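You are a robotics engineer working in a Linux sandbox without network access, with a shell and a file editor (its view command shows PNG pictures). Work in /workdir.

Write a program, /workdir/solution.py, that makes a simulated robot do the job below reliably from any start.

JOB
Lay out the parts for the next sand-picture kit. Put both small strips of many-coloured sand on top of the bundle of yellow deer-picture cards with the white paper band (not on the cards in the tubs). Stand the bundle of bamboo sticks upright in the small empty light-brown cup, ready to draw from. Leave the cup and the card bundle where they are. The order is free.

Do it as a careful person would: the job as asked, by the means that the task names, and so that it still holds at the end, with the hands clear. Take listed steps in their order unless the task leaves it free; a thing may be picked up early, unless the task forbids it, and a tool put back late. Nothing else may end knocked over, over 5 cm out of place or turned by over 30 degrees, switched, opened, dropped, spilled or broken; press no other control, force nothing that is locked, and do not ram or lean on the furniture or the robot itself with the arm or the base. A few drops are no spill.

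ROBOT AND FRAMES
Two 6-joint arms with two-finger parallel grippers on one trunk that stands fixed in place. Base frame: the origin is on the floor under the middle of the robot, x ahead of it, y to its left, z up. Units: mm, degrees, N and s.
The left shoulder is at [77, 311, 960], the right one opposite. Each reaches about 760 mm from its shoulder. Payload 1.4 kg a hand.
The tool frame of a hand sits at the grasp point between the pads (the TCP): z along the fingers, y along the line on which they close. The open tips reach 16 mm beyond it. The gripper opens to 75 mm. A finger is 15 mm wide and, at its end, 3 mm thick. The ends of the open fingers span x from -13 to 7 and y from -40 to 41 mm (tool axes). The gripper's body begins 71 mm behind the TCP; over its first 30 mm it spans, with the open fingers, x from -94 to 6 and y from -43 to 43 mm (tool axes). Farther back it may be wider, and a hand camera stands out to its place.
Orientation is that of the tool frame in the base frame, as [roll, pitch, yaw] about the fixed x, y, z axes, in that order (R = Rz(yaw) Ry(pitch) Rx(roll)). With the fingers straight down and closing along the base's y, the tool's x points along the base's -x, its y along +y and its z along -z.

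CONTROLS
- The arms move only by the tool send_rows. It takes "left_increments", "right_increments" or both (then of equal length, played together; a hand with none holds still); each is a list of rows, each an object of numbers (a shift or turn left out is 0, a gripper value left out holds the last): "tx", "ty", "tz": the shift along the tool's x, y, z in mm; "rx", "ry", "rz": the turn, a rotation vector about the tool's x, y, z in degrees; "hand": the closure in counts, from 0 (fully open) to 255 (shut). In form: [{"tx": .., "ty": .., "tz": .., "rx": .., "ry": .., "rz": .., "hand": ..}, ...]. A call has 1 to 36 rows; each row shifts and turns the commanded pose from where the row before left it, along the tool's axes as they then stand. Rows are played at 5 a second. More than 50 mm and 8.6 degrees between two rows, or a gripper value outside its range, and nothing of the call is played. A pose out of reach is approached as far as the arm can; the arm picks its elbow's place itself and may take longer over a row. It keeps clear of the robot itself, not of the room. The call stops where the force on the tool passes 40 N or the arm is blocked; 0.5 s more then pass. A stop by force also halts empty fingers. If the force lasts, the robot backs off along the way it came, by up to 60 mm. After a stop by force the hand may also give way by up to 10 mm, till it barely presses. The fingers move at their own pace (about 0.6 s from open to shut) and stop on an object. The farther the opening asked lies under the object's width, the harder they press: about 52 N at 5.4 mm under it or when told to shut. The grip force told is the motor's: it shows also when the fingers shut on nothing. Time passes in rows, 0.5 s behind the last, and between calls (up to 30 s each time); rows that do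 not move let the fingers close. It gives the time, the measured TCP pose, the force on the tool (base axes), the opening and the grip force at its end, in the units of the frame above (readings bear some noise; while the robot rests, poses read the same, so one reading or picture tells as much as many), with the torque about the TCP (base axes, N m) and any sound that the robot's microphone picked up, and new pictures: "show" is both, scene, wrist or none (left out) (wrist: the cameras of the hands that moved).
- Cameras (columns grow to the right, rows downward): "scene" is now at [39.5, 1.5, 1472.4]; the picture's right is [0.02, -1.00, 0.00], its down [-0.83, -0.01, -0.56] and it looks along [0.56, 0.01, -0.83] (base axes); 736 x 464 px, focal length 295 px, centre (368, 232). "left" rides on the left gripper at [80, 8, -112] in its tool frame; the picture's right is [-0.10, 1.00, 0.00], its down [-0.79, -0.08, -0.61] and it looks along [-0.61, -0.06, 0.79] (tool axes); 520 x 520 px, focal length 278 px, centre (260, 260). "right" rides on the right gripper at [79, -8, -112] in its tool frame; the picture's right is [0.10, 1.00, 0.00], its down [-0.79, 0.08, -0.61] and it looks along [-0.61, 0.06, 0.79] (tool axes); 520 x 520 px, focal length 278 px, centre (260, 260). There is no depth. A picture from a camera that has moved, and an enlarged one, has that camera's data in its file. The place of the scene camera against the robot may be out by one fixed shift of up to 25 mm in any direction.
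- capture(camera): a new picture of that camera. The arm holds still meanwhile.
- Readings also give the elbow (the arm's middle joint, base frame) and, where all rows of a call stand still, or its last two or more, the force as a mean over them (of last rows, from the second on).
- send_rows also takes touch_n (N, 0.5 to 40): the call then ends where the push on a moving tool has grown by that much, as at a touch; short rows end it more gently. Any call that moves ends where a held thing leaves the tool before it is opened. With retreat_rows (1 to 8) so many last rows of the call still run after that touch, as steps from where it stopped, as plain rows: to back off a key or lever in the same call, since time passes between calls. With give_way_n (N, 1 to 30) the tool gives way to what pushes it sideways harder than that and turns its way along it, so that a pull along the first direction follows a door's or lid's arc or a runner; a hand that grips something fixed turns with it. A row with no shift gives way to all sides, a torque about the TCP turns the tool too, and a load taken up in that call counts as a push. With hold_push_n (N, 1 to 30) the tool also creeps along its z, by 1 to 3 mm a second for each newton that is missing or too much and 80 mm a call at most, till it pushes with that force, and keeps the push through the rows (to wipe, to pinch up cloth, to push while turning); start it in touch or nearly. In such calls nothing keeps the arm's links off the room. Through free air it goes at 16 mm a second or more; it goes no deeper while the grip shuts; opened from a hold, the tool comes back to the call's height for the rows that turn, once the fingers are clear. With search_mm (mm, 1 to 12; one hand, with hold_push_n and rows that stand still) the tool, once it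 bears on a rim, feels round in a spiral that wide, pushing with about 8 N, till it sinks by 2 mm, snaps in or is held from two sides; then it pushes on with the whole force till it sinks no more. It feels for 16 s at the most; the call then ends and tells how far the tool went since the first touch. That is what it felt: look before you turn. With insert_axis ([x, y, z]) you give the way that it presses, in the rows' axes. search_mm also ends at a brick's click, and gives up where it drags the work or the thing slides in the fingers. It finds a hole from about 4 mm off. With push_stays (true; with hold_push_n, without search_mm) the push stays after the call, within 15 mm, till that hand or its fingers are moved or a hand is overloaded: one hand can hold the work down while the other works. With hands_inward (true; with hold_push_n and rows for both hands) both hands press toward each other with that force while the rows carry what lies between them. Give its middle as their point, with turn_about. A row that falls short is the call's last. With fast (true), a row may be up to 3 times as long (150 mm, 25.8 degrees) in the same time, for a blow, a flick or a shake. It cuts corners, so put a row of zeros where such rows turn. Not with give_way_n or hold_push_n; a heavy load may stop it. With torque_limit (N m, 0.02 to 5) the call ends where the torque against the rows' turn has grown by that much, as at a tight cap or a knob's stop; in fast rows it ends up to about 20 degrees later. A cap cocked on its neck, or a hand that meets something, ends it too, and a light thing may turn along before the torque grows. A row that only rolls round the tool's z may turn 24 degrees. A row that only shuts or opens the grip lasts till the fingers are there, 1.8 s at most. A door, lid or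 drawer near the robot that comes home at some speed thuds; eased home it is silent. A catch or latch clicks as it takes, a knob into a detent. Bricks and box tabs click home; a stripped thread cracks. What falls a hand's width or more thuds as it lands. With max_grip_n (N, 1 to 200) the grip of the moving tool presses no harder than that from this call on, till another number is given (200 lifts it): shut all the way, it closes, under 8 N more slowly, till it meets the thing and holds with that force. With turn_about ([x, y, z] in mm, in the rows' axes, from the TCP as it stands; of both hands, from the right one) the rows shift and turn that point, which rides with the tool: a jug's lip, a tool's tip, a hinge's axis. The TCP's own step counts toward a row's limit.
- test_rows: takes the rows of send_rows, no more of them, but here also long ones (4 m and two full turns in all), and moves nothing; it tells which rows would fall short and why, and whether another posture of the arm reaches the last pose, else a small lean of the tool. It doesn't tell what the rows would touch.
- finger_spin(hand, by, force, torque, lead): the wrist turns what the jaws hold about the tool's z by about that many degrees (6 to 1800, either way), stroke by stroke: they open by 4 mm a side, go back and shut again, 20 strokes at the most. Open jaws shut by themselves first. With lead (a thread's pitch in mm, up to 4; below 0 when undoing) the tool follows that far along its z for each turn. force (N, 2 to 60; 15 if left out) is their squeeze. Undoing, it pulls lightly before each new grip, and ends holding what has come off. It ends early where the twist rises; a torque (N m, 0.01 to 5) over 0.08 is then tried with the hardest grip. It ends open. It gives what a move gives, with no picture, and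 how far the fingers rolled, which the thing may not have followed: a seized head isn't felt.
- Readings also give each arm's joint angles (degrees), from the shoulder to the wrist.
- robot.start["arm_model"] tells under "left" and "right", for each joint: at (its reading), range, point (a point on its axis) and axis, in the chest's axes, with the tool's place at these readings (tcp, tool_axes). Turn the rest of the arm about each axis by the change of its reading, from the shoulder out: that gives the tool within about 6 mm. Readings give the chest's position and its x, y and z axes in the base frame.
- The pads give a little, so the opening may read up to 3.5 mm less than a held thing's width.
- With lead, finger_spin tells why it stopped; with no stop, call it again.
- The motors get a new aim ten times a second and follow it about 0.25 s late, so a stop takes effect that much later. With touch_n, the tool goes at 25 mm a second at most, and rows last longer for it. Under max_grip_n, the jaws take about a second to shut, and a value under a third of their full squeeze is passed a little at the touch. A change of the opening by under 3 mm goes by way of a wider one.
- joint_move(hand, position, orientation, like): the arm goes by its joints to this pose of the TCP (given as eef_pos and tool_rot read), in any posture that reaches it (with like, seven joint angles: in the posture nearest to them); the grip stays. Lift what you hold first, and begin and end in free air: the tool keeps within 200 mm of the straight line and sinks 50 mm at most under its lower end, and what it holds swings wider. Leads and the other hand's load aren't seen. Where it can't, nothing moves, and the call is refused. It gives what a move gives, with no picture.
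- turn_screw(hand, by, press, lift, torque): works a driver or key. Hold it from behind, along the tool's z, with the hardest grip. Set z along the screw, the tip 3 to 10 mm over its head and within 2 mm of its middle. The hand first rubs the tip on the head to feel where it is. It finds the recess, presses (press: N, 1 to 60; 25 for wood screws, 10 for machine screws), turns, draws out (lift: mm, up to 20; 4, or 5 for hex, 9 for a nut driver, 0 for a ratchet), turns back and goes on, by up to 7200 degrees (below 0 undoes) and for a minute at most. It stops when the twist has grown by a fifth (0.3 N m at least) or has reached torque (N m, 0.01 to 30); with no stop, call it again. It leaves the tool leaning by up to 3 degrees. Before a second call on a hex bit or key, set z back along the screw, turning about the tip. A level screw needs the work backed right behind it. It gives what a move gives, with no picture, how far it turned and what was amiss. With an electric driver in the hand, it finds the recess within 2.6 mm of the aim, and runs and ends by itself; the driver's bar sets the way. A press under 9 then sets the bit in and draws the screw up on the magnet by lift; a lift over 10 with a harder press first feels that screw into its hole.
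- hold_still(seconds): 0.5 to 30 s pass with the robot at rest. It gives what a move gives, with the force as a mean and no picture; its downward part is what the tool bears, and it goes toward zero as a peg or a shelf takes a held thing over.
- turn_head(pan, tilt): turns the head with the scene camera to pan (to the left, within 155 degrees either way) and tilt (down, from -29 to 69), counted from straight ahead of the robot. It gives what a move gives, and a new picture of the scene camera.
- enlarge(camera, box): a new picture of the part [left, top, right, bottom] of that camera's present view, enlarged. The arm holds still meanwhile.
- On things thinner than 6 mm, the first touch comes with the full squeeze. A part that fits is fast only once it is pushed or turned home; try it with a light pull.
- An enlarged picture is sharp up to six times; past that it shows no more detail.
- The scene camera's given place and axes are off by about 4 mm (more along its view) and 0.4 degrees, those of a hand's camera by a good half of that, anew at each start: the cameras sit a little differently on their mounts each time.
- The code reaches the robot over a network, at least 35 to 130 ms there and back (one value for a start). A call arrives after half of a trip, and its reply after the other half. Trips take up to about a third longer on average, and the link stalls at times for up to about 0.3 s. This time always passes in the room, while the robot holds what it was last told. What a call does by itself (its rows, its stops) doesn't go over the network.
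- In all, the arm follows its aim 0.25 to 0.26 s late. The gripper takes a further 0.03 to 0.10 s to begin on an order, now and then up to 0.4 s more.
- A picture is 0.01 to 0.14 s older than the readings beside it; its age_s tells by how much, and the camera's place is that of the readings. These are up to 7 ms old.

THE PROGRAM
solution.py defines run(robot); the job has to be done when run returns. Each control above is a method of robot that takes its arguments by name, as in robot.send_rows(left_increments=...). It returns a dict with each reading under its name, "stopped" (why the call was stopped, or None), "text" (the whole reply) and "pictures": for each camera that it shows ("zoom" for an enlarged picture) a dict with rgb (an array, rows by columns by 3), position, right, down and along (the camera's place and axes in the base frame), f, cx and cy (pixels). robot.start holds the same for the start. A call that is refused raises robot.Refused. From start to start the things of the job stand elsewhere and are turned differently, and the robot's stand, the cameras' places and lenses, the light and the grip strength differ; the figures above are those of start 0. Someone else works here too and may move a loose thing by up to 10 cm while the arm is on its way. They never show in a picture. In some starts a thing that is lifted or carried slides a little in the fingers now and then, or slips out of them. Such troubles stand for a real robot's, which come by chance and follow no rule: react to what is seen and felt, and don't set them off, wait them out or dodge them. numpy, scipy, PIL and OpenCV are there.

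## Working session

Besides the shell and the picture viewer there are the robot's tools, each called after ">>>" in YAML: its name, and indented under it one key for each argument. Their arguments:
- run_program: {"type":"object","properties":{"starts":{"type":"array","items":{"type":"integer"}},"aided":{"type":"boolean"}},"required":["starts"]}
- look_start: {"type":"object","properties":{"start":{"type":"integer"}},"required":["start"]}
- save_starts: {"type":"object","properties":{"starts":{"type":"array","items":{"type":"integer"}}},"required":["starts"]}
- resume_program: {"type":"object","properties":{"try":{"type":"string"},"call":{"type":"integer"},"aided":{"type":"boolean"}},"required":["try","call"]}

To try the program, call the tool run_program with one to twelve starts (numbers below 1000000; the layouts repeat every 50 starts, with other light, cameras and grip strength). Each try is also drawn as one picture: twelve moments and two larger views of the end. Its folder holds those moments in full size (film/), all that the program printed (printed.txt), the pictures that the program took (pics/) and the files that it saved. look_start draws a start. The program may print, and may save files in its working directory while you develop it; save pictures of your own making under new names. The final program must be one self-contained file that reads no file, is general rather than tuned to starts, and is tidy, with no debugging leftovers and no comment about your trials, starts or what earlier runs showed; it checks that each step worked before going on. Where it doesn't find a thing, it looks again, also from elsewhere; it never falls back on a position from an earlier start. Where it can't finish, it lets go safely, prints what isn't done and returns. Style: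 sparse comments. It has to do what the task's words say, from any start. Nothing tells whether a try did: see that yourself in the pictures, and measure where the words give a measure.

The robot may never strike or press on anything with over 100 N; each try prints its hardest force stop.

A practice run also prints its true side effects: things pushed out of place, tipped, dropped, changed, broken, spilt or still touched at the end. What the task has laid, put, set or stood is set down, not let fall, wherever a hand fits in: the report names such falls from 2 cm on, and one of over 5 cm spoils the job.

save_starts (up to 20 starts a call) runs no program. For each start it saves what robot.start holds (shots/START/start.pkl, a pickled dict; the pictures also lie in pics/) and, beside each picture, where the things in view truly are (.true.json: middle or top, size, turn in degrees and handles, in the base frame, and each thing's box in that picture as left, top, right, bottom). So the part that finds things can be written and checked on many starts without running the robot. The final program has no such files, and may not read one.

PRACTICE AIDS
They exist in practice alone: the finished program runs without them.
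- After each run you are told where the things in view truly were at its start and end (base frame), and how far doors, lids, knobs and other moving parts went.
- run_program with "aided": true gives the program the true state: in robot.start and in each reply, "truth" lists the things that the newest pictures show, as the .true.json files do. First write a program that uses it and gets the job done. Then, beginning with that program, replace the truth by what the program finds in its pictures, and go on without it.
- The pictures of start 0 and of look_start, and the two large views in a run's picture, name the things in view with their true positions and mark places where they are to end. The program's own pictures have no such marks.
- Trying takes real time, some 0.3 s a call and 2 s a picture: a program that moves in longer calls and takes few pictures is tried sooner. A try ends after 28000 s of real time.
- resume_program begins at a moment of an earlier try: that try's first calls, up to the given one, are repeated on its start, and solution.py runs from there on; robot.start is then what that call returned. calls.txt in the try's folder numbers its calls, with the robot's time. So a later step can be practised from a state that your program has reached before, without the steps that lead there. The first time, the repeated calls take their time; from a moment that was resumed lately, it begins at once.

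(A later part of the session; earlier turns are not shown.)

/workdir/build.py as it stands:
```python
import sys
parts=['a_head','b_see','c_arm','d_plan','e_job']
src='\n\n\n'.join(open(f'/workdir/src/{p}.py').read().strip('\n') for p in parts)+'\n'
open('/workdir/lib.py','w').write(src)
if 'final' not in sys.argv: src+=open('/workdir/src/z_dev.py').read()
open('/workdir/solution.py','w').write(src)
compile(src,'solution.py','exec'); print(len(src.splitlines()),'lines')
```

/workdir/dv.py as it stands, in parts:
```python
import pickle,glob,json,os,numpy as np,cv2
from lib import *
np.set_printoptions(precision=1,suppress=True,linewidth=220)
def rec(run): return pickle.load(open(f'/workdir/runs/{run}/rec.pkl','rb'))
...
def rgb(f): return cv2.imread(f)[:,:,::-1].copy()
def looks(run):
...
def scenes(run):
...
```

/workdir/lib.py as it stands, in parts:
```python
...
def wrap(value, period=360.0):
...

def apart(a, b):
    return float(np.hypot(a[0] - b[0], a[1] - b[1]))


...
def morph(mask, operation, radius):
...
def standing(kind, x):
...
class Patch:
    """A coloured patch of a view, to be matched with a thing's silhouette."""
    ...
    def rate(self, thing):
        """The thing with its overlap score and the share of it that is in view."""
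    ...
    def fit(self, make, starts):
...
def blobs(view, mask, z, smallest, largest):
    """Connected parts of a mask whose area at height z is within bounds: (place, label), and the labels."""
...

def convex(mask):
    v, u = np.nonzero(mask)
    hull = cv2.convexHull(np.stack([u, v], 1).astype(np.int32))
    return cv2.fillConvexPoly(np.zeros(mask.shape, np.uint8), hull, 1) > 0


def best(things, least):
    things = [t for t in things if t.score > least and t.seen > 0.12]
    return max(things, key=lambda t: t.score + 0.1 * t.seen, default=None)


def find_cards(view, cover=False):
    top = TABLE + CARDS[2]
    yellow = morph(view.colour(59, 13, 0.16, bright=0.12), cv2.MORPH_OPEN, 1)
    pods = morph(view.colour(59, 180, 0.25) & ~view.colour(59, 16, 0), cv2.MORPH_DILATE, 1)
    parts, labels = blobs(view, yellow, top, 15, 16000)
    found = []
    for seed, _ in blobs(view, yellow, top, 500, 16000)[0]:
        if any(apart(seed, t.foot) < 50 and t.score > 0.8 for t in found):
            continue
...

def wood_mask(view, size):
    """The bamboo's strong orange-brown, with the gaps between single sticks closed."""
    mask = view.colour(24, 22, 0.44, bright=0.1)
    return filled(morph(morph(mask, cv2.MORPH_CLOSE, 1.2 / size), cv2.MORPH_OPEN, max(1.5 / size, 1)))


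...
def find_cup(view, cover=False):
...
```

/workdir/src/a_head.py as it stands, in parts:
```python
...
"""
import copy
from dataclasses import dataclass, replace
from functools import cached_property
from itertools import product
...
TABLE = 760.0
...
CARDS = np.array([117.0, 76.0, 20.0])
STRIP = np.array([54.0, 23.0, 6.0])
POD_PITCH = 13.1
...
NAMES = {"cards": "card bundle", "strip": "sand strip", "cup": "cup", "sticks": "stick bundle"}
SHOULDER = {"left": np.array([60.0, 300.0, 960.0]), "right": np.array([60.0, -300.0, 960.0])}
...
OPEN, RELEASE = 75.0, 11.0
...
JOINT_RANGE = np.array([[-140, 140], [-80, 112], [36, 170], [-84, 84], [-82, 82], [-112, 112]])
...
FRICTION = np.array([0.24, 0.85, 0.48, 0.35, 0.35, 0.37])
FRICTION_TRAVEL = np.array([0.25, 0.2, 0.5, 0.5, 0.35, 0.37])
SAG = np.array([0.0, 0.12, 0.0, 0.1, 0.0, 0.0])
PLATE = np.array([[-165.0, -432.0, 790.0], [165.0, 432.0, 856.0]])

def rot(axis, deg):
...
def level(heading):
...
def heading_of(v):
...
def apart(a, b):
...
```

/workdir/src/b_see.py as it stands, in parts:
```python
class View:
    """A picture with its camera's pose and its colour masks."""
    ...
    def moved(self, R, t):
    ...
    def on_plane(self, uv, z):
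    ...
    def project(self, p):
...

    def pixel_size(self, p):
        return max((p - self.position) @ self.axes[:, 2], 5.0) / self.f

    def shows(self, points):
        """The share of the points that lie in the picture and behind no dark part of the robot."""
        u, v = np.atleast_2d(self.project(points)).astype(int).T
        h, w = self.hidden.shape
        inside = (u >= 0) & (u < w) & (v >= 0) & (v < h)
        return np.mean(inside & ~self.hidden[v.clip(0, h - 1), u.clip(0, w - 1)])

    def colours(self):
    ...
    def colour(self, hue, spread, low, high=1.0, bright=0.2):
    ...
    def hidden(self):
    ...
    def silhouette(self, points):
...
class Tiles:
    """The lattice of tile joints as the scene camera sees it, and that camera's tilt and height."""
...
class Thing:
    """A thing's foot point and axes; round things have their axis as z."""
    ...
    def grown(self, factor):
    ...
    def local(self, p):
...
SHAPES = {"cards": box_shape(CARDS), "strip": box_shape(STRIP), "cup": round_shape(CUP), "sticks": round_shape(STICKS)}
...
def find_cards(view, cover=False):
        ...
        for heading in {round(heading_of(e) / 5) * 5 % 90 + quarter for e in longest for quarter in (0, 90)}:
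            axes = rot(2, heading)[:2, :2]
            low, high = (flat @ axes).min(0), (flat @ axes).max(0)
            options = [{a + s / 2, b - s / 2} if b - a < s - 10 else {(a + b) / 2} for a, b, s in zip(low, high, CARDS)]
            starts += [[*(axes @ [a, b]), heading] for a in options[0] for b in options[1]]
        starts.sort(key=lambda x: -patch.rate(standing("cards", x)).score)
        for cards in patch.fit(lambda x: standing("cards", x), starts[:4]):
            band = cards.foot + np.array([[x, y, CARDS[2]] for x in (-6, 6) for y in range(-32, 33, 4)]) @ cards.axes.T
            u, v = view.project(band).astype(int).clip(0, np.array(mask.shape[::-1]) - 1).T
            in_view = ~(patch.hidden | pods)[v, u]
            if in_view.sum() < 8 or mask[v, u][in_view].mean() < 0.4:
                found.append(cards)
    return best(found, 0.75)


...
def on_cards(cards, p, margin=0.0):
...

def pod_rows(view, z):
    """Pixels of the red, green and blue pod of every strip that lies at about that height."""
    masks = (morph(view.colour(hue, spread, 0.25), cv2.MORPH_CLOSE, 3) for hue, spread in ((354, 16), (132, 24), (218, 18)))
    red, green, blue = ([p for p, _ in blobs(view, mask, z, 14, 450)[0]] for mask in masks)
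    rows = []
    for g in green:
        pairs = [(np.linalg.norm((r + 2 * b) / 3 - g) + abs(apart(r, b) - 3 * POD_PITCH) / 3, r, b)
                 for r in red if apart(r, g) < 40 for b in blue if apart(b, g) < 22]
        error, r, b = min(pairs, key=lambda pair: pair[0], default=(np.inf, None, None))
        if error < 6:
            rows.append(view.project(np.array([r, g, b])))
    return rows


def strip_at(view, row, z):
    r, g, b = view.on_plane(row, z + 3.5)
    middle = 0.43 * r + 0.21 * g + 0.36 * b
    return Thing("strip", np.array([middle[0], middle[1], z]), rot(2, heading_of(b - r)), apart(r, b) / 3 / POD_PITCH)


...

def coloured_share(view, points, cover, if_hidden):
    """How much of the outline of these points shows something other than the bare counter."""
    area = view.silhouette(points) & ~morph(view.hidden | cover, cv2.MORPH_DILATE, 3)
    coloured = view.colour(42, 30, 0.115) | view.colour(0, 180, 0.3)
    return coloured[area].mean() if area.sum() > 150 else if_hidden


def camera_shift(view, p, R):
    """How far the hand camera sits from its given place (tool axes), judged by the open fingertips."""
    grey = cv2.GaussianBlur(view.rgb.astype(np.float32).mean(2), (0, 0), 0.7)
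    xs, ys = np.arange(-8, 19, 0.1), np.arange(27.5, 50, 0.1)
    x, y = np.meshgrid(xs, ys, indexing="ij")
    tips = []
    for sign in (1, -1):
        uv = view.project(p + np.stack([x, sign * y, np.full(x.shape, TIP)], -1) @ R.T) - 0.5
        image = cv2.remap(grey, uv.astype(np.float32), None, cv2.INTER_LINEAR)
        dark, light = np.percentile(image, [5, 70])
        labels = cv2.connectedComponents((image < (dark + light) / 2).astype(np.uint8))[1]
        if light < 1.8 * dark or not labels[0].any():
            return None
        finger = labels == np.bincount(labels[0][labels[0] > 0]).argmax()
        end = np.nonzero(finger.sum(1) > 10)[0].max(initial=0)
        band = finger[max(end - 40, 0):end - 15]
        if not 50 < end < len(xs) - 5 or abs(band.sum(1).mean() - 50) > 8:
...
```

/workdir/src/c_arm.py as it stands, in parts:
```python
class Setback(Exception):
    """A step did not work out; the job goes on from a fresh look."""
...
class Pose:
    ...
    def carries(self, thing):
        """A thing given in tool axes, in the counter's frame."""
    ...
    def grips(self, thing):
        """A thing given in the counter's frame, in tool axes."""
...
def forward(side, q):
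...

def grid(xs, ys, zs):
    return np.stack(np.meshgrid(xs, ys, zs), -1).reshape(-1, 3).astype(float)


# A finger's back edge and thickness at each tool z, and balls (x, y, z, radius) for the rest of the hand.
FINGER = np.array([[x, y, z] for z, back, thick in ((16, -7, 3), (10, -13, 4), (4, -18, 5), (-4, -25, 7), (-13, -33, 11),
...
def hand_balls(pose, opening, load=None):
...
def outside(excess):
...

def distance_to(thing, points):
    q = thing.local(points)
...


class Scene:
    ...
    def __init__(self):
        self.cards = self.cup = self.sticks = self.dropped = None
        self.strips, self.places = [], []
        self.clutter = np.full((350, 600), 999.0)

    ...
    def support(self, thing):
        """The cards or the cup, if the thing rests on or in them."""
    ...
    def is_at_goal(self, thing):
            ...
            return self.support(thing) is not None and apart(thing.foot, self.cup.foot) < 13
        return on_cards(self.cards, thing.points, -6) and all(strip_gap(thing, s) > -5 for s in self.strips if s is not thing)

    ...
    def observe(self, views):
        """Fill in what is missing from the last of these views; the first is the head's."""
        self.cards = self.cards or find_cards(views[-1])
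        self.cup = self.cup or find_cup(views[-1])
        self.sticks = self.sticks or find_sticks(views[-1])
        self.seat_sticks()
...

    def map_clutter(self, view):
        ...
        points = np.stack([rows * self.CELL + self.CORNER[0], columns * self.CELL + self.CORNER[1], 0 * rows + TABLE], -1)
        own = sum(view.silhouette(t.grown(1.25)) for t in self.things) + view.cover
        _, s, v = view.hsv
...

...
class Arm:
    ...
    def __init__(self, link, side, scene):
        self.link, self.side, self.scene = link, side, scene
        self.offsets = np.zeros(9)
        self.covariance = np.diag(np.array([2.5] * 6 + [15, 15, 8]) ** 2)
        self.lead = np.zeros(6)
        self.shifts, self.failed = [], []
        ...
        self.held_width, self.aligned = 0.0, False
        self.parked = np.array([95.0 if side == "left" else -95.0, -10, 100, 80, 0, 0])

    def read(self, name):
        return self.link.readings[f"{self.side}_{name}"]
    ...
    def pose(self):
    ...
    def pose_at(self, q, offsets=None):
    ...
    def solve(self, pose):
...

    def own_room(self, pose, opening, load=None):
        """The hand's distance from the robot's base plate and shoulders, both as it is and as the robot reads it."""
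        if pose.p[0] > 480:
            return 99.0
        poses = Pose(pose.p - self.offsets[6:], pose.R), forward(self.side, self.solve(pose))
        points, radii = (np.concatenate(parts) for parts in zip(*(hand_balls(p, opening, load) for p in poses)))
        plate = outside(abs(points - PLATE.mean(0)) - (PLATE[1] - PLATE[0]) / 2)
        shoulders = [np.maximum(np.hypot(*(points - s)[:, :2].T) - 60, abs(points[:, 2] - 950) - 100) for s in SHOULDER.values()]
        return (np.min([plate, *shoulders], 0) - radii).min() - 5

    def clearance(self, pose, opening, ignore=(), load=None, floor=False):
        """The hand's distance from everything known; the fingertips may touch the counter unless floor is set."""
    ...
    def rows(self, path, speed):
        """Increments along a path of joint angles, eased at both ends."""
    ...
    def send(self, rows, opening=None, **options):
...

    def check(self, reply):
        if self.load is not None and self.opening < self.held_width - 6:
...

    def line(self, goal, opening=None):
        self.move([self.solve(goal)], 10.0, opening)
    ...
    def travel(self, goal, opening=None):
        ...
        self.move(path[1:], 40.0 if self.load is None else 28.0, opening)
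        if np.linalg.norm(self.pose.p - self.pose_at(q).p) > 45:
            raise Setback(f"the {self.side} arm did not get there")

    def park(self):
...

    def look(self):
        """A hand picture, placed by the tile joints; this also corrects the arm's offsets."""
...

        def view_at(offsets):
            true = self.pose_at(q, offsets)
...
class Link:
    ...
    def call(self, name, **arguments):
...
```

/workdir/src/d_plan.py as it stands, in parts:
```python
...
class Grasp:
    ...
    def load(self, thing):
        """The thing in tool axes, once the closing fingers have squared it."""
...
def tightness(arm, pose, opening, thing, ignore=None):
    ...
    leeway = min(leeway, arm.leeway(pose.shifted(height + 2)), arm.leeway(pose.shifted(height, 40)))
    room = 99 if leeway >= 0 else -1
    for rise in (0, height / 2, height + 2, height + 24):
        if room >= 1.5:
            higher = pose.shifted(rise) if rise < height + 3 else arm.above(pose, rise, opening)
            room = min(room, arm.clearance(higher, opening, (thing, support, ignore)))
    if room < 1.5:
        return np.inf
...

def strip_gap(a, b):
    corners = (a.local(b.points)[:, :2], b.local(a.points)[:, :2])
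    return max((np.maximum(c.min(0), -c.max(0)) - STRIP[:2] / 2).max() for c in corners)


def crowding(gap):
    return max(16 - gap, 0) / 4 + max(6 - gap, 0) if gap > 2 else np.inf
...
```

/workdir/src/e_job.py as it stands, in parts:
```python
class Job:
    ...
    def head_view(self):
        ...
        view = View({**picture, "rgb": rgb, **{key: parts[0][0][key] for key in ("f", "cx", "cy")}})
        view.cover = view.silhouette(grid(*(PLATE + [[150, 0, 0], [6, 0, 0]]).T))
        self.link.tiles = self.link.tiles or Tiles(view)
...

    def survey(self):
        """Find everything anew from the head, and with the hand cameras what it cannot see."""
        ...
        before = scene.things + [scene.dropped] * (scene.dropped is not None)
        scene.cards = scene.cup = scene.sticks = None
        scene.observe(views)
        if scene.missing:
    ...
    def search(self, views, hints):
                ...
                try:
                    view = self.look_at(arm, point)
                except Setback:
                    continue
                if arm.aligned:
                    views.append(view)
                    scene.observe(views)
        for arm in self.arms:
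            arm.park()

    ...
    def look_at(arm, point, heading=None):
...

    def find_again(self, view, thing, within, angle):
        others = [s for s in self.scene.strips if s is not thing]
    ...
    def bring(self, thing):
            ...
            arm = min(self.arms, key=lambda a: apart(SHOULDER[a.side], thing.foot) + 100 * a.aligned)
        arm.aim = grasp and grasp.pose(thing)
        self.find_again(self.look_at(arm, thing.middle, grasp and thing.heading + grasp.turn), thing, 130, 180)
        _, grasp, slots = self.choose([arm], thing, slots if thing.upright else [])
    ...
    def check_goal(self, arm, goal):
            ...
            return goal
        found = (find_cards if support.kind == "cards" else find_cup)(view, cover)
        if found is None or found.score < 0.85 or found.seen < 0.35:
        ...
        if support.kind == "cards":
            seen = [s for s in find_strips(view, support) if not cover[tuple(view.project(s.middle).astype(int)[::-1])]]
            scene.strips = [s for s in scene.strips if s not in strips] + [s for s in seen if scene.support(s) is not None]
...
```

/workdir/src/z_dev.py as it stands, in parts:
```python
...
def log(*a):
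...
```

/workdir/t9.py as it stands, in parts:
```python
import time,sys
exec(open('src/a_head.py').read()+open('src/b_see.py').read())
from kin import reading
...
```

```bash
cd /workdir; python3 - <<'E'
def sub(p,a,b,n=1):
    s=open(p).read(); assert s.count(a)>=1,(p,a); open(p,'w').write(s.replace(a,b) if n==0 else s.replace(a,b,n))
A,B,C,D,J='src/a_head.py','src/b_see.py','src/c_arm.py','src/d_plan.py','src/e_job.py'
sub(A,"PLATE = np.array([[-165.0, -432.0, 790.0], [165.0, 432.0, 856.0]])","PLATE = np.array([[-164.0, -434.0, 790.0], [164.0, 434.0, 856.0]])")
# base shift
sub(B,"def camera_shift(view, p, R):",'''def base_shift(view):
    """Where the robot's base lies in the head camera's frame, judged by the corners of its dark plate."""
    grey = np.log(view.rgb.astype(np.float32).mean(2) + 8)
    steps = np.arange(-36, 36, 0.5)
    x, y, z = PLATE[1]

    def edge(points, outward):
        uv = view.project(points + steps[:, None, None] * outward).astype(np.float32) - 0.5
        profile = cv2.remap(grey, uv, None, cv2.INTER_LINEAR)
        change = np.percentile(abs(profile[6:] - profile[:-6]), 60, axis=1)
        first = np.argmax(change > 0.15)
        return [steps[3 + first + change[first:first + 6].argmax()] * outward] if first else []

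    shift = sum(edge(grid([x], np.linspace(-400, 400, 81), [z]), level(0)), np.zeros(3))
    sides = [s for sign in (1, -1) for s in edge(shift + grid(x - np.arange(4, 20, 2), [sign * y], [z]), level(90 * sign))]
    return shift + (np.mean(sides, 0) if sides else 0)


def camera_shift(view, p, R):''')
# strips
s=open(B).read()
i=s.index("def strip_at("); j=s.index("def coloured_share")
s=s[:i]+'''def strip_at(view, row, z, rise=(0, 0, 0)):
    """The strip over height z with its pods that much higher; the score is its length against the true one."""
    r, g, b = (view.on_plane(uv, z + 3.5 + more) for uv, more in zip(row, rise))
    middle = 0.43 * r + 0.21 * g + 0.36 * b
    return Thing("strip", np.array([*middle[:2], z]), rot(2, heading_of(b - r)), np.linalg.norm(b - r) / 3 / POD_PITCH)


def strip_by_cards(view, row, cards):
    """A strip near the cards may lie on them, lie beside them or lean on their edge."""
    top, flat = strip_at(view, row, TABLE + CARDS[2]), strip_at(view, row, TABLE)
    if on_cards(cards, top.points, -6):
        return top
    options = [(0, top)] * on_cards(cards, top.foot) + [(0, flat)] * int(gap_between(flat, cards) > -3)
    for rise, high_end in (((3, 14, 20), 1), ((20, 9, 3), -1)):
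        ramp = strip_at(view, row, TABLE, rise)
        if on_cards(cards, ramp.foot + high_end * 24 * ramp.axes[:, 0], -4) and not on_cards(cards, ramp.foot, 3):
            options.append((0.03, ramp))
    return min(options, key=lambda option: option[0] + abs(option[1].score - 1), default=(0, flat))[1]


def find_strips(view, cards):
    """Strips on the bare counter or at the card bundle; those in a finished kit are left out."""
    strips = []
    for row in pod_rows(view, TABLE + 12):
        strip = strip_at(view, row, TABLE)
        ring = strip.foot + np.array([level(a) * [36, 20, 0] for a in range(0, 360, 15)]) @ strip.axes.T
        if cards is not None and apart(cards.foot, strip.foot) < 120:
            strips.append(strip_by_cards(view, row, cards))
        elif view.colour(56, 16, 0.12)[view.pixels(ring)].mean() < 0.4:
            strips.append(strip)
    return strips


'''+s[j:]
s=s.replace('''def pod_rows(view, z):''','''def gap_between(a, b):
    """The gap between the outlines of two box-shaped things; negative if they overlap."""
    return max((np.maximum(corners.min(0), -corners.max(0)) - SHAPES[box.kind].max(0))[:2].max()
               for box, corners in ((a, a.local(b.points)), (b, b.local(a.points))))


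def pod_rows(view, z):''')
s=s.replace('''    def pixel_size(self, p):''','''    def pixels(self, points):
        """Row and column indices of the points, or of the picture's nearest border."""
        return tuple(self.project(points).astype(int).clip(0, np.array(self.rgb.shape[1::-1]) - 1).T[::-1])

    def pixel_size(self, p):''')
s=s.replace('''        u, v = np.atleast_2d(self.project(points)).astype(int).T
        h, w = self.hidden.shape
        inside = (u >= 0) & (u < w) & (v >= 0) & (v < h)
        return np.mean(inside & ~self.hidden[v.clip(0, h - 1), u.clip(0, w - 1)])
''','''        return np.mean(np.pad(~self.hidden[1:-1, 1:-1], 1)[self.pixels(points)])
''')
s=s.replace('''            u, v = view.project(band).astype(int).clip(0, np.array(mask.shape[::-1]) - 1).T
            in_view = ~(patch.hidden | pods)[v, u]
            if in_view.sum() < 8 or mask[v, u][in_view].mean() < 0.4:
''','''            in_view = ~(patch.hidden | pods)[view.pixels(band)]
            if in_view.sum() < 8 or mask[view.pixels(band)][in_view].mean() < 0.4:
''')
open(B,'w').write(s)
sub(D,'''def strip_gap(a, b):
    corners = (a.local(b.points)[:, :2], b.local(a.points)[:, :2])
    return max((np.maximum(c.min(0), -c.max(0)) - STRIP[:2] / 2).max() for c in corners)


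''','')
sub(D,"strip_gap","gap_between",0); sub(C,"strip_gap","gap_between",0)
sub(D,'''            room = min(room, arm.clearance(higher, opening, (thing, support, ignore)))
''','''            room = min(room, arm.clearance(higher, opening, (thing, support, ignore)), arm.plate_room(higher.carries(load)))
''')
sub(D,'''    room = 99 if leeway >= 0 else -1
''','''    room, load = 99 if leeway >= 0 else -1, pose.grips(thing)
''')
sub(C,"        self.strips, self.places = [], []\n","        self.strips, self.places, self.base = [], [], np.zeros(3)\n")
s=open(C).read()
i=s.index("    def own_room("); j=s.index("    def clearance(")
s=s[:i]+'''    def own_room(self, pose, opening, load=None):
        """The hand's distance from the robot's body, both as it is and as the robot reads it."""
        if pose.p[0] > 480:
            return 99.0
        points, radii = hand_balls(pose, opening, load)
        true = (body_distance(points - self.scene.base) - radii).min()
        points, radii = hand_balls(forward(self.side, self.solve(pose)), opening)
        return min(true, (body_distance(points) - radii).min()) - 5

'''+s[j:]
s=s.replace('''def distance_to(thing, points):''','''def body_distance(points):
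    """From the robot's base plate and its shoulders."""
    plate = outside(abs(points - PLATE.mean(0)) - (PLATE[1] - PLATE[0]) / 2)
    shoulders = [np.maximum(np.hypot(*(points - s)[:, :2].T) - 60, abs(points[:, 2] - 950) - 100) for s in SHOULDER.values()]
    return np.min([plate, *shoulders], 0)


def distance_to(thing, points):''')
s=s.replace('''        self.offsets = np.zeros(9)
        self.covariance = np.diag(np.array([2.5] * 6 + [15, 15, 8]) ** 2)
''','''        self.offsets = np.zeros(9)
        self.covariance = np.diag(np.array([2.5] * 6 + [10, 10, 8]) ** 2)
''')
i=s.index("    def check("); j=s.index("    def line(")
s=s[:i]+'''    def check(self, reply, held_up=False):
        trouble = reply["stopped"] or ("out of reach" if "out of reach" in reply["text"] else held_up and "held up")
        if trouble:
            self.relax()
        if self.load is not None and self.opening < self.held_width - 6:
            self.scene.dropped, self.load, self.aim = self.pose.carries(self.load), None, None
            raise Setback(f"the {NAMES[self.scene.dropped.kind]} slipped out of the fingers")
        if trouble:
            raise Setback(f"the {self.side} arm did not get there: {trouble}")

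    def relax(self):
        """Make the present pose the commanded one, so that the hand stops pushing."""
        self.lead = np.zeros(6)
        with suppress(Setback):
            self.link.call("joint_move", hand=self.side, position=self.read("eef_pos"),
                           orientation=self.read("tool_rot"), like=self.read("joint angles"))

    def move(self, path, speed, opening=None):
        """Through these joint angles; the command leads each joint by what its friction holds back."""
        start, path = self.joints, np.clip(path, *(JOINT_RANGE + [-3, 3]).T)
        commands = [start + self.lead]
        for a, b in zip([start, *path], path):
            lead = FRICTION * np.tanh((b - a) / FRICTION_TRAVEL) - SAG
            commands += [a + lead, b + lead]
        reply = self.send(self.rows(commands, speed), opening)
        short = path[-1] - self.joints
        self.lead = lead + 0.75 * short
        self.check(reply, abs(short).max() > 4.5 or np.linalg.norm(self.pose_at(path[-1]).p - self.pose.p) > 22)

'''+s[j:]
s=s.replace('''        if np.linalg.norm(self.pose.p - self.pose_at(q).p) > 45:
            raise Setback(f"the {self.side} arm did not get there")
''','')
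i=s.index("    def look("); j=s.index("        def view_at(offsets)")
s=s[:i]+'''    def hand_view(self):
        """The newest hand picture, with the camera's place on the hand corrected."""
        view, read = View(self.link.readings["pictures"][self.side]), forward(self.side, self.joints)
        if self.opening > OPEN - 1.5 and (shift := camera_shift(view, read.p, read.R)) is not None:
            self.shifts.append(shift)
        if self.shifts:
            view.position += read.R @ np.median(self.shifts, 0)
        return view

    def look(self):
        """A hand picture, placed by the tile joints; this also corrects the arm's offsets."""
        self.check(self.send([{}], show="wrist"))
        view, q = self.hand_view(), self.joints
        read = forward(self.side, q)

'''+s[j:]
s=s.replace('''        self.parked = np.array([95.0 if side == "left" else -95.0, -10, 100, 80, 0, 0])
''','''        self.parked = np.array([95.0 if side == "left" else -95.0, -10, 100, 80, 0, 0])
        self.hand_view()
''')
s=s.replace("own = sum(view.silhouette(t.grown(1.25))","own = sum(view.silhouette(t.grown(1.25))")
open(C,'w').write(s)
sub(D,"arm.clearance(higher, opening, (thing, support, ignore)), arm.plate_room(higher.carries(load)))","arm.clearance(higher, opening, (thing, support, ignore)), arm.own_room(higher, opening, load))")
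sub(A,"import copy\n","import copy\nfrom contextlib import suppress\n")
s=open(J).read()
i=s.index("        view.cover = view.silhouette("); j=s.index("    def survey(")
s=s[:i]+'''        if self.link.tiles is None:
            self.link.tiles = Tiles(view)
            self.scene.base = base_shift(view.moved(*self.link.tiles.correction))
            for arm in self.arms:
                arm.offsets[6:] = self.scene.base
        view = view.moved(*self.link.tiles.correction)
        view.cover = view.silhouette(self.scene.base + grid(*(PLATE + [[150, 0, 0], [2, 0, 0]]).T))
        return view

'''+s[j:]
s=s.replace('''        arm.aim = grasp and grasp.pose(thing)
''','''        self.calibrate(arm, thing.foot)
        arm.aim = grasp and grasp.pose(thing)
''')
s=s.replace('''    def find_again(''','''    def calibrate(self, arm, toward):
        """Look at the fingertips over the counter until they have shown up clearly once."""
        shoulder = SHOULDER[arm.side]
        for angle in (0, 25, -25, 50, -50):
            if not arm.shifts:
                with suppress(Setback):
                    self.look_at(arm, np.array([*shoulder[:2], TABLE]) + 330 * level(heading_of(toward - shoulder) + angle))

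    def find_again(''')
s=s.replace("if not cover[tuple(view.project(s.middle).astype(int)[::-1])]]","if not cover[view.pixels(s.middle)]]")
s=s.replace('''                try:
                    view = self.look_at(arm, point)
                except Setback:
                    continue
                if arm.aligned:
                    views.append(view)
                    scene.observe(views)
''','''                with suppress(Setback):
                    view = self.look_at(arm, point)
                    if arm.aligned:
                        views.append(view)
                        scene.observe(views)
''')
open(J,'w').write(s)
E
python3 build.py; cat t10.py; python3 - <<'E'
from dv import *
L=looks('016_start5')
cards=Thing('cards',np.array([143,396,760.]),rot(2,-4))
for l in L[9:16]:
    print(l['n'],[(s.foot,round(s.heading),round(s.score,2)) for s in find_strips(l['view'],cards)], [(t.foot,round(t.heading)) for t in [find_cards(l['view'])] if t])
E
```

```text
1491 lines
import time,sys
from lib import *
from data import truth
np.set_printoptions(precision=1,suppress=True,linewidth=200)
class R: start={}
def job_of(s,shift=(0,0)):
    job=Job(R); sc=job.scene
    for t in truth(s):
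        x=[*(np.array(t['centre'][:2])+shift),t['yaw']]
        if t['name']=='card bundle': sc.cards=standing('cards',x)
        elif t['name']=='stick cup': sc.cup=standing('cup',x[:2])
        elif t['name']=='stick bundle': sc.sticks=standing('sticks',x[:2])
        else: sc.strips.append(standing('strip',x))
    sc.places=[t.foot for t in sc.things]; sc.strips.sort(key=lambda s:apart(s.foot,sc.cards.foot))
    return job
def simulate(job):
    sc=job.scene; txt=[]
    for n in range(8):
        t=job.next_thing()
        if t is None: break
        job.attempts.append(t.foot); t0=time.time()
        arm,g,slots=job.choose(job.arms,t,job.goal_slots(t))
        if arm is None: txt.append(f'{t.kind} NONE {time.time()-t0:.0f}s'); job.attempts+=[t.foot]*9; continue
        c,goal=best_goal(arm,g.load(t),g.width,slots,t); sc.remove(t); sc.add(goal)
        at=sc.support(goal)
        txt.append(f'{arm.side[0]} {t.kind[:3]} w{g.width:.0f} L{g.lean} a{g.ahead:.0f} k{g.skew:.0f} s{g.spare} '+('RELAY'+('' if goal.upright else '-lying') if at is None else '' if t.kind=='sticks' else f'{sc.cards.local(goal.foot)[:2].round()} {wrap(goal.heading-sc.cards.heading,180):.0f}')+f' {time.time()-t0:.0f}s')
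    return txt
if __name__=='__main__':
  for s in (map(int,sys.argv[1:]) if sys.argv[1:] else range(30)): print(s,' | '.join(simulate(job_of(s))),flush=True)
97 [(array([124.4, 459. , 760. ]), 54, np.float64(1.05)), (array([178.2, 417.9, 780. ]), -4, np.float64(1.01))] [(array([140.7, 413.4, 760. ]), 160)]
100 [(array([124.3, 458.7, 760. ]), 54, np.float64(1.07)), (array([178.5, 418.9, 780. ]), -2, np.float64(1.02))] [(array([106.6, 395.2, 760. ]), 49)]
102 [(array([124.9, 458.3, 760. ]), 55, np.float64(1.08))] [(array([142.8, 418.7, 760. ]), 171)]
120 [(array([124.5, 459.2, 760. ]), 54, np.float64(1.05)), (array([178.3, 417.8, 780. ]), -4, np.float64(1.02))] [(array([140.4, 414. , 760. ]), 160)]
123 [(array([124.3, 458.6, 760. ]), 53, np.float64(1.07)), (array([178.5, 418.9, 780. ]), -2, np.float64(1.01))] [(array([107.4, 395.1, 760. ]), 50)]
125 [(array([179.1, 418.1, 780. ]), -3, np.float64(1.02)), (array([125.2, 458.4, 760. ]), 55, np.float64(1.06))] [(array([143.5, 421.3, 760. ]), -6)]
142 [(array([124.6, 459.1, 760. ]), 54, np.float64(1.05)), (array([178.5, 417.8, 780. ]), -5, np.float64(1.01))] [(array([140.5, 414.1, 760. ]), 159)]
```

```bash
cd /workdir; cat > ov.py <<'E'
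from dv import *
def draw(view,things,cols=((255,0,0),(0,0,255),(0,160,0),(255,0,255))):
    im=np.ascontiguousarray(view.rgb.copy())
    for t,c in zip(things,cols*5):
        if t is None: continue
        h=cv2.convexHull(view.project(t.points).astype(np.int32)); cv2.polylines(im,[h],True,c,1)
    return im[:,:,::-1]
E
python3 - <<'E'
from ov import *
L=looks('016_start5')
cards=Thing('cards',np.array([143,396,760.]),rot(2,-4))
ims=[]
for l in L[8:12]:
    v=l['view']; im=draw(v,[cards,find_cards(v)]).copy(); e=cv2.Canny(v.hidden.astype(np.uint8)*255,50,100)>0; im[e]=(0,255,0); ims.append(im[:330])
cv2.imwrite('v/m.png',np.vstack([np.hstack(ims[:2]),np.hstack(ims[2:])]))
E
```

```text
(no output)
```

View /workdir/v/m.png

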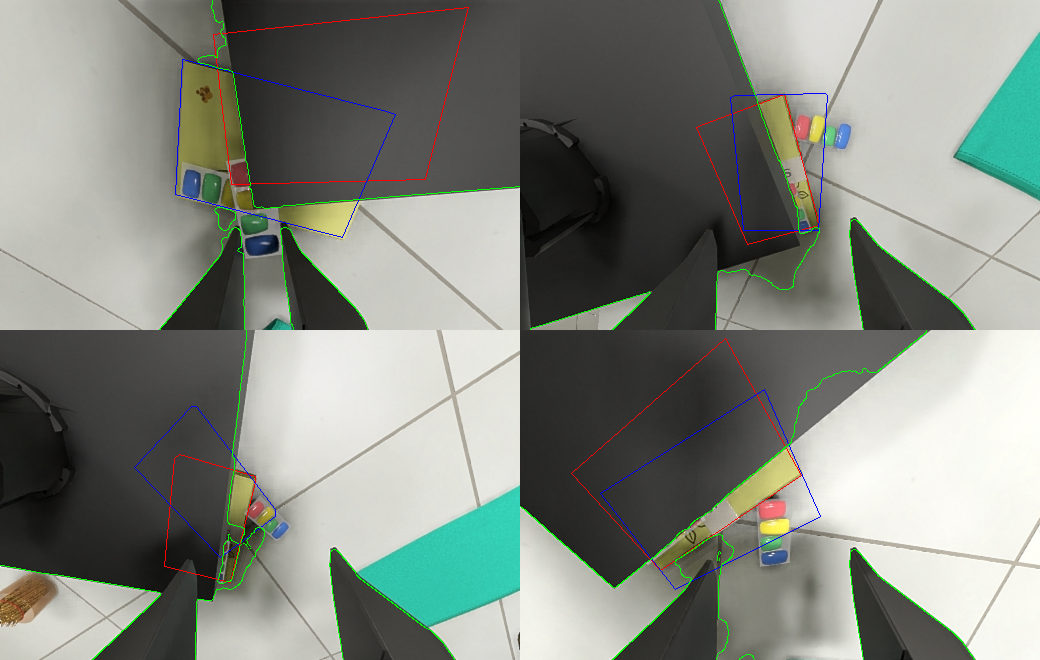

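```bash
cd /workdir; cat > sub.py <<'E'
def sub(p,a,b,n=1):
    s=open(p).read(); assert s.count(a)>=1,(p,a); open(p,'w').write(s.replace(a,b) if n==0 else s.replace(a,b,n))
def cut(p,start,end,new):
    s=open(p).read(); i=s.index(start); j=s.index(end,i+1) if end else len(s); open(p,'w').write(s[:i]+new+s[j:])
A,B,C,D,J,Z=(f'/workdir/src/{n}.py' for n in ('a_head','b_see','c_arm','d_plan','e_job','z_dev'))
E
python3 - <<'E'
from sub import *
cut(B,"def find_cards(","def wood_mask",'''def card_guesses(outline):
    """Poses that put the cards' corners on those of a possibly cut-off outline."""
    edges = np.roll(outline, -1, 0) - outline
    longest = edges[np.argsort(-np.linalg.norm(edges, axis=1))[:3]]
    for heading in {round(heading_of(e) / 5) * 5 % 90 + quarter for e in longest for quarter in (0, 90)}:
        axes = rot(2, heading)[:2, :2]
        low, high = (outline @ axes).min(0), (outline @ axes).max(0)
        options = [{a + s / 2, b - s / 2} if b - a < s - 10 else {(a + b) / 2} for a, b, s in zip(low, high, CARDS)]
        yield from ([*(axes @ middle), heading] for middle in product(*options))


def find_cards(view, known=None, cover=False):
    """The yellow bundle with a band across its middle; where a known pose fits as well as any, that one."""
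    top = TABLE + CARDS[2]
    yellow = morph(view.colour(59, 13, 0.16, bright=0.12), cv2.MORPH_OPEN, 1).astype(np.uint8)
    for r, g, _ in pod_rows(view, top):
        cv2.circle(yellow, tuple(map(int, (r + g) / 2)), int(0.5 * apart(r, g)) + 1, 0, -1)
    pods = morph(view.colour(59, 180, 0.25) & ~view.colour(59, 16, 0), cv2.MORPH_DILATE, 1)
    parts, labels = blobs(view, yellow, top, 15, 16000)
    found = []
    for seed, _ in blobs(view, yellow, top, 400, 16000)[0]:
        if any(apart(seed, t.foot) < 50 and t.score > 0.8 for t in found):
            continue
        mask = np.isin(labels, [i for p, i in parts if apart(p, seed) < 100])
        patch = Patch(view, convex(mask), view.hidden | cover)
        patch.edge = patch.edge[morph(mask, cv2.MORPH_DILATE, 1.5)[tuple(patch.edge.astype(int).T[::-1])]]
        guesses = card_guesses(view.on_plane(hull_of(mask) + 0.5, top)[:, :2])
        guesses = sorted(guesses, key=lambda x: -patch.rate(standing("cards", x)).score)[:4]
        if known is not None and apart(known.foot, seed) < 80:
            guesses.append([*known.foot[:2], known.heading])
        for cards in patch.fit(lambda x: standing("cards", x), guesses):
            band = view.pixels(cards.foot + grid((-6, 6), range(-32, 33, 4), [CARDS[2]]) @ cards.axes.T)
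            in_view = ~(patch.hidden | pods)[band]
            if known is not None and apart(known.foot, cards.foot) < 8 and abs(wrap(known.heading - cards.heading, 180)) < 8:
                found.append(replace(cards, score=cards.score + 0.04))
            elif in_view.sum() < 8 or mask[band][in_view].mean() < 0.4:
                found.append(cards)
    return best(found, 0.75)


''')
cut(B,"def convex(mask):","def best(",'''def hull_of(mask):
    v, u = np.nonzero(mask)
    return cv2.convexHull(np.stack([u, v], 1).astype(np.int32))[:, 0]


def convex(mask):
    return cv2.fillConvexPoly(np.zeros(mask.shape, np.uint8), hull_of(mask), 1) > 0


''')
sub(C,'''def grid(xs, ys, zs):
    return np.stack(np.meshgrid(xs, ys, zs), -1).reshape(-1, 3).astype(float)


''','')
sub(A,'''def apart(a, b):''','''def grid(xs, ys, zs):
    return np.stack(np.meshgrid(xs, ys, zs), -1).reshape(-1, 3).astype(float)


def apart(a, b):''')
sub(C,'''        """Fill in what is missing from the last of these views; the first is the head's."""
        self.cards = self.cards or find_cards(views[-1])
        self.cup = self.cup or find_cup(views[-1])
''','''        """Find everything anew in the head's view, or what is missing in the last of the hand views after it."""
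        if len(views) == 1:
            self.cards, self.cup, self.sticks = find_cards(views[0], self.cards), None, None
        else:
            self.cards = self.cards or find_cards(views[-1])
        self.cup = self.cup or find_cup(views[-1])
''')
sub(J,"        scene.cards = scene.cup = scene.sticks = None\n","")
sub(J,'''found = (find_cards if support.kind == "cards" else find_cup)(view, cover)''','''found = find_cards(view, support, cover) if support.kind == "cards" else find_cup(view, cover)''')
sub('t10.py',"class R: start={}","import pickle\nclass R: start=pickle.load(open('/workdir/shots/0/start.pkl','rb'))")
E
python3 build.py; python3 - <<'E'
from dv import *
L=looks('016_start5')
for l in L[8:14]: print(l['n'],[(t.foot,round(t.heading),round(t.score,2),round(t.seen,2)) for t in [find_cards(l['view'])] if t])
# regression on head views
bad=0
for run in sorted(glob.glob('runs/01[0356]_start*')):
    run=run.split('/')[1]; R=rec(run); calls=[r for r in R if r[0]=='call' and r[2]=='turn_head']; known=None; first=None
    for v,c in list(zip(scenes(run),calls))[:4]:
        v.cover=v.silhouette(base_shift(v) + grid(*(PLATE + [[150, 0, 0], [2, 0, 0]]).T))
        T=[t for t in c[4]['truth'] if t['name']=='card bundle']
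        k=find_cards(v,known); known=k
        if not T: continue
        if k is None: print(run,c[1],'none'); continue
        d=k.foot-base_shift(v)-T[0]['centre']; a=wrap(k.heading-T[0]['yaw'],180)
        if np.hypot(*d[:2])>4.5 or abs(a)>2: print(run,c[1],d[:2],round(a,1),round(k.score,2),round(k.seen,2))
E
python3 t10.py 1 5 24
```

```text
1502 lines
80 [(array([175.6, 417.2, 760. ]), 160, np.float64(0.81), np.float64(0.4))]
97 [(array([140.3, 411.8, 760. ]), 162, np.float64(0.86), np.float64(0.45))]
100 []
102 [(array([147.4, 407.9, 760. ]), 8, np.float64(0.93), np.float64(0.2))]
120 [(array([139.7, 411.4, 760. ]), 163, np.float64(0.85), np.float64(0.45))]
123 [(array([142.6, 419.7, 760. ]), 172, np.float64(0.8), np.float64(0.32))]
010_start2 3 [ 0.7 -1.9] 2.7 0.95 1.03
010_start2 35 [ 0.8 -2. ] 2.9 0.98 1.02
010_start2 63 [ 0.8 -1.8] 2.9 0.98 1.02
010_start2 88 [ 0.9 -1.8] 2.9 0.97 1.01
013_start15 65 [ 3.5 -1.7] 2.6 0.97 1.03
013_start15 94 [ 3.3 -1.7] 2.5 0.97 1.03
016_start5 91 none
1 l sti w30 L0 a0 k0 s36  2s | l str w23 L0 a0 k0 s20 [35.  0.] 90 8s | l str w54 L-17 a0 k0 s20 [0. 0.] 90 16s
5 l sti w30 L21 a0 k0 s36  2s | l str w54 L-9 a0 k0 s20 [35.  0.] -75 11s | l str w54 L0 a0 k0 s20 [-28.  24.] 0 41s
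24 r sti w30 L0 a0 k0 s36  1s | l str w23 L0 a0 k0 s20 [-21.  -0.] -90 6s | l str w23 L0 a0 k0 s20 [21.  0.] -90 0s
```

>>> run_program:
  starts: [5,22,27,28,29,51]
  aided: true

```text
start 5: the program ran to its end; ended at 313 s after 125 calls; force stops 0; side effects: none; picture: runs/017_start5/film.png
truly, at the start (base frame, mm): sand strip middle [223.0, 544.0, 763.0], turned 25.0 degrees; card bundle middle [161.0, 431.0, 770.0], turned -21.0 degrees; sand strip middle [320.0, 424.0, 763.0], turned 76.0 degrees; stick bundle middle [469.0, -26.0, 792.0], turned 75.0 degrees; stick cup top [260.0, 206.0, 764.0], turned -170.0 degrees; stick cup middle [260.0, 206.0, 784.0], turned -170.0 degrees; top stock drawer middle [467.0, 226.0, 614.0], slid to 0.0 (shut 0.0, open 475.0)
truly, at the end (base frame, mm): sand strip middle [193.0, 423.0, 783.0], turned -96.0 degrees; card bundle middle [165.0, 435.0, 770.0], turned -20.0 degrees; sand strip middle [140.0, 450.0, 783.0], turned 174.0 degrees; stick bundle middle [260.0, 206.0, 796.0], turned 75.0 degrees; stick cup top [260.0, 206.0, 764.0], turned -170.0 degrees; green mat middle [114.0, 731.0, 761.0]
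truly, parts that move: top stock drawer slides from 0 (shut) to 475 (open) mm: 0 at the start, 0 to 0 on the way, 0 at the end; second stock drawer slides from 0 (shut) to 475 (open) mm: 0 at the start, 0 to 0 on the way, 0 at the end
the card bundle is not where it was

start 22: the program ran to its end; ended at 150 s after 89 calls; force stops 0; side effects: none; picture: runs/017_start22/film.png
truly, at the start (base frame, mm): sand strip middle [622.0, 98.0, 763.0], turned 120.0 degrees; card bundle middle [381.0, -60.0, 770.0], turned -96.0 degrees; sand strip middle [654.0, 6.0, 763.0], turned -89.0 degrees; stick bundle middle [357.0, -450.0, 792.0], turned 94.0 degrees; stick cup top [389.0, -203.0, 764.0], turned 164.0 degrees; stick cup middle [389.0, -203.0, 784.0], turned 164.0 degrees; green mat middle [548.0, 436.0, 761.0]; small usb plug middle [396.0, 727.0, 763.0], turned -30.0 degrees
truly, at the end (base frame, mm): sand strip middle [381.0, -53.0, 783.0], turned 174.0 degrees; card bundle middle [381.0, -60.0, 770.0], turned -96.0 degrees; sand strip middle [377.0, -99.0, 783.0], turned 174.0 degrees; stick bundle middle [387.0, -204.0, 796.0], turned 140.0 degrees; stick cup top [389.0, -203.0, 764.0], turned 164.0 degrees

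start 27: the program ran to its end; ended at 143 s after 86 calls; force stops 0; side effects: none; picture: runs/017_start27/film.png
truly, at the start (base frame, mm): sand strip middle [437.0, 290.0, 763.0], turned -90.0 degrees; card bundle middle [331.0, 176.0, 770.0], turned 112.0 degrees; sand strip middle [569.0, 100.0, 763.0], turned -5.0 degrees; stick bundle middle [409.0, -238.0, 792.0], turned 21.0 degrees; stick cup top [456.0, -87.0, 764.0], turned 92.0 degrees; stick cup middle [456.0, -87.0, 784.0], turned 92.0 degrees; top stock drawer middle [540.0, -70.0, 614.0], slid to 0.0 (shut 0.0, open 475.0)
truly, at the end (base frame, mm): sand strip middle [320.0, 200.0, 783.0], turned 23.0 degrees; card bundle middle [333.0, 172.0, 770.0], turned 112.0 degrees; sand strip middle [336.0, 158.0, 783.0], turned 22.0 degrees; stick bundle middle [455.0, -87.0, 796.0], turned 37.0 degrees; stick cup top [456.0, -87.0, 764.0], turned 92.0 degrees
truly, parts that move: top stock drawer slides from 0 (shut) to 475 (open) mm: 0 at the start, 0 to 0 on the way, 0 at the end; second stock drawer slides from 0 (shut) to 475 (open) mm: 0 at the start, 0 to 0 on the way, 0 at the end

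start 28: the program ran to its end; ended at 143 s after 91 calls; force stops 0; side effects: none; picture: runs/017_start28/film.png
truly, at the start (base frame, mm): sand strip middle [510.0, 238.0, 763.0], turned 26.0 degrees; card bundle middle [253.0, 77.0, 770.0], turned 128.0 degrees; sand strip middle [517.0, 124.0, 763.0], turned -114.0 degrees; stick bundle middle [420.0, -223.0, 792.0], turned 3.0 degrees; stick cup top [352.0, -69.0, 764.0], turned -49.0 degrees; stick cup middle [352.0, -69.0, 784.0], turned -49.0 degrees; small usb plug middle [396.0, 727.0, 763.0], turned -30.0 degrees; green mat middle [548.0, 436.0, 761.0]
truly, at the end (base frame, mm): sand strip middle [261.0, 67.0, 783.0], turned 37.0 degrees; card bundle middle [253.0, 77.0, 770.0], turned 128.0 degrees; sand strip middle [233.0, 98.0, 783.0], turned -142.0 degrees; stick bundle middle [351.0, -70.0, 796.0], turned 18.0 degrees; stick cup top [352.0, -69.0, 764.0], turned -49.0 degrees

start 29: the program ran to its end; ended at 384 s after 184 calls; force stops 0; side effects: stick bundle on the floor; picture: runs/017_start29/film.png
truly, at the start (base frame, mm): sand strip middle [521.0, 171.0, 763.0], turned 12.0 degrees; card bundle middle [288.0, 54.0, 770.0], turned 85.0 degrees; sand strip middle [585.0, 103.0, 763.0], turned 59.0 degrees; stick bundle middle [448.0, -153.0, 792.0], turned -79.0 degrees; stick cup top [481.0, -19.0, 764.0], turned 100.0 degrees; stick cup middle [481.0, -19.0, 784.0], turned 100.0 degrees; top stock drawer middle [490.0, -120.0, 614.0], slid to 0.0 (shut 0.0, open 475.0); green mat middle [598.0, 486.0, 761.0]; small usb plug middle [446.0, 777.0, 763.0], turned -30.0 degrees
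truly, at the end (base frame, mm): sand strip middle [290.0, 82.0, 783.0], turned -6.0 degrees; card bundle middle [288.0, 54.0, 770.0], turned 85.0 degrees; sand strip middle [287.0, 38.0, 783.0], turned -5.0 degrees; stick cup top [462.0, -12.0, 764.0], turned 106.0 degrees
truly, parts that move: top stock drawer slides from 0 (shut) to 475 (open) mm: 0 at the start, 0 to 0 on the way, 0 at the end; second stock drawer slides from 0 (shut) to 475 (open) mm: 0 at the start, 0 to 0 on the way, 0 at the end
Not done: a stick bundle was not found.

start 51: the program ran to its end; ended at 187 s after 89 calls; force stops 0; side effects: none; picture: runs/017_start51/film.png
truly, at the start (base frame, mm): sand strip middle [291.0, 474.0, 763.0], turned 8.0 degrees; card bundle middle [201.0, 279.0, 770.0], turned 17.0 degrees; sand strip middle [343.0, 374.0, 763.0], turned 36.0 degrees; stick bundle middle [363.0, 35.0, 792.0], turned 89.0 degrees; stick cup top [442.0, 162.0, 764.0], turned 27.0 degrees; stick cup middle [442.0, 162.0, 784.0], turned 27.0 degrees; top stock drawer middle [467.0, 226.0, 614.0], slid to 0.0 (shut 0.0, open 475.0); clear bag middle [541.0, 755.0, 830.0]; green mat middle [114.0, 731.0, 761.0]
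truly, at the end (base frame, mm): sand strip middle [192.0, 276.0, 783.0], turned -73.0 degrees; card bundle middle [201.0, 279.0, 770.0], turned 16.0 degrees; sand strip middle [236.0, 292.0, 783.0], turned -72.0 degrees; stick bundle middle [442.0, 163.0, 796.0], turned 119.0 degrees; stick cup top [442.0, 162.0, 764.0], turned 27.0 degrees; green mat middle [114.0, 731.0, 761.0]
truly, parts that move: top stock drawer slides from 0 (shut) to 475 (open) mm: 0 at the start, 0 to 0 on the way, 0 at the end; second stock drawer slides from 0 (shut) to 475 (open) mm: 0 at the start, 0 to 0 on the way, 0 at the end
```

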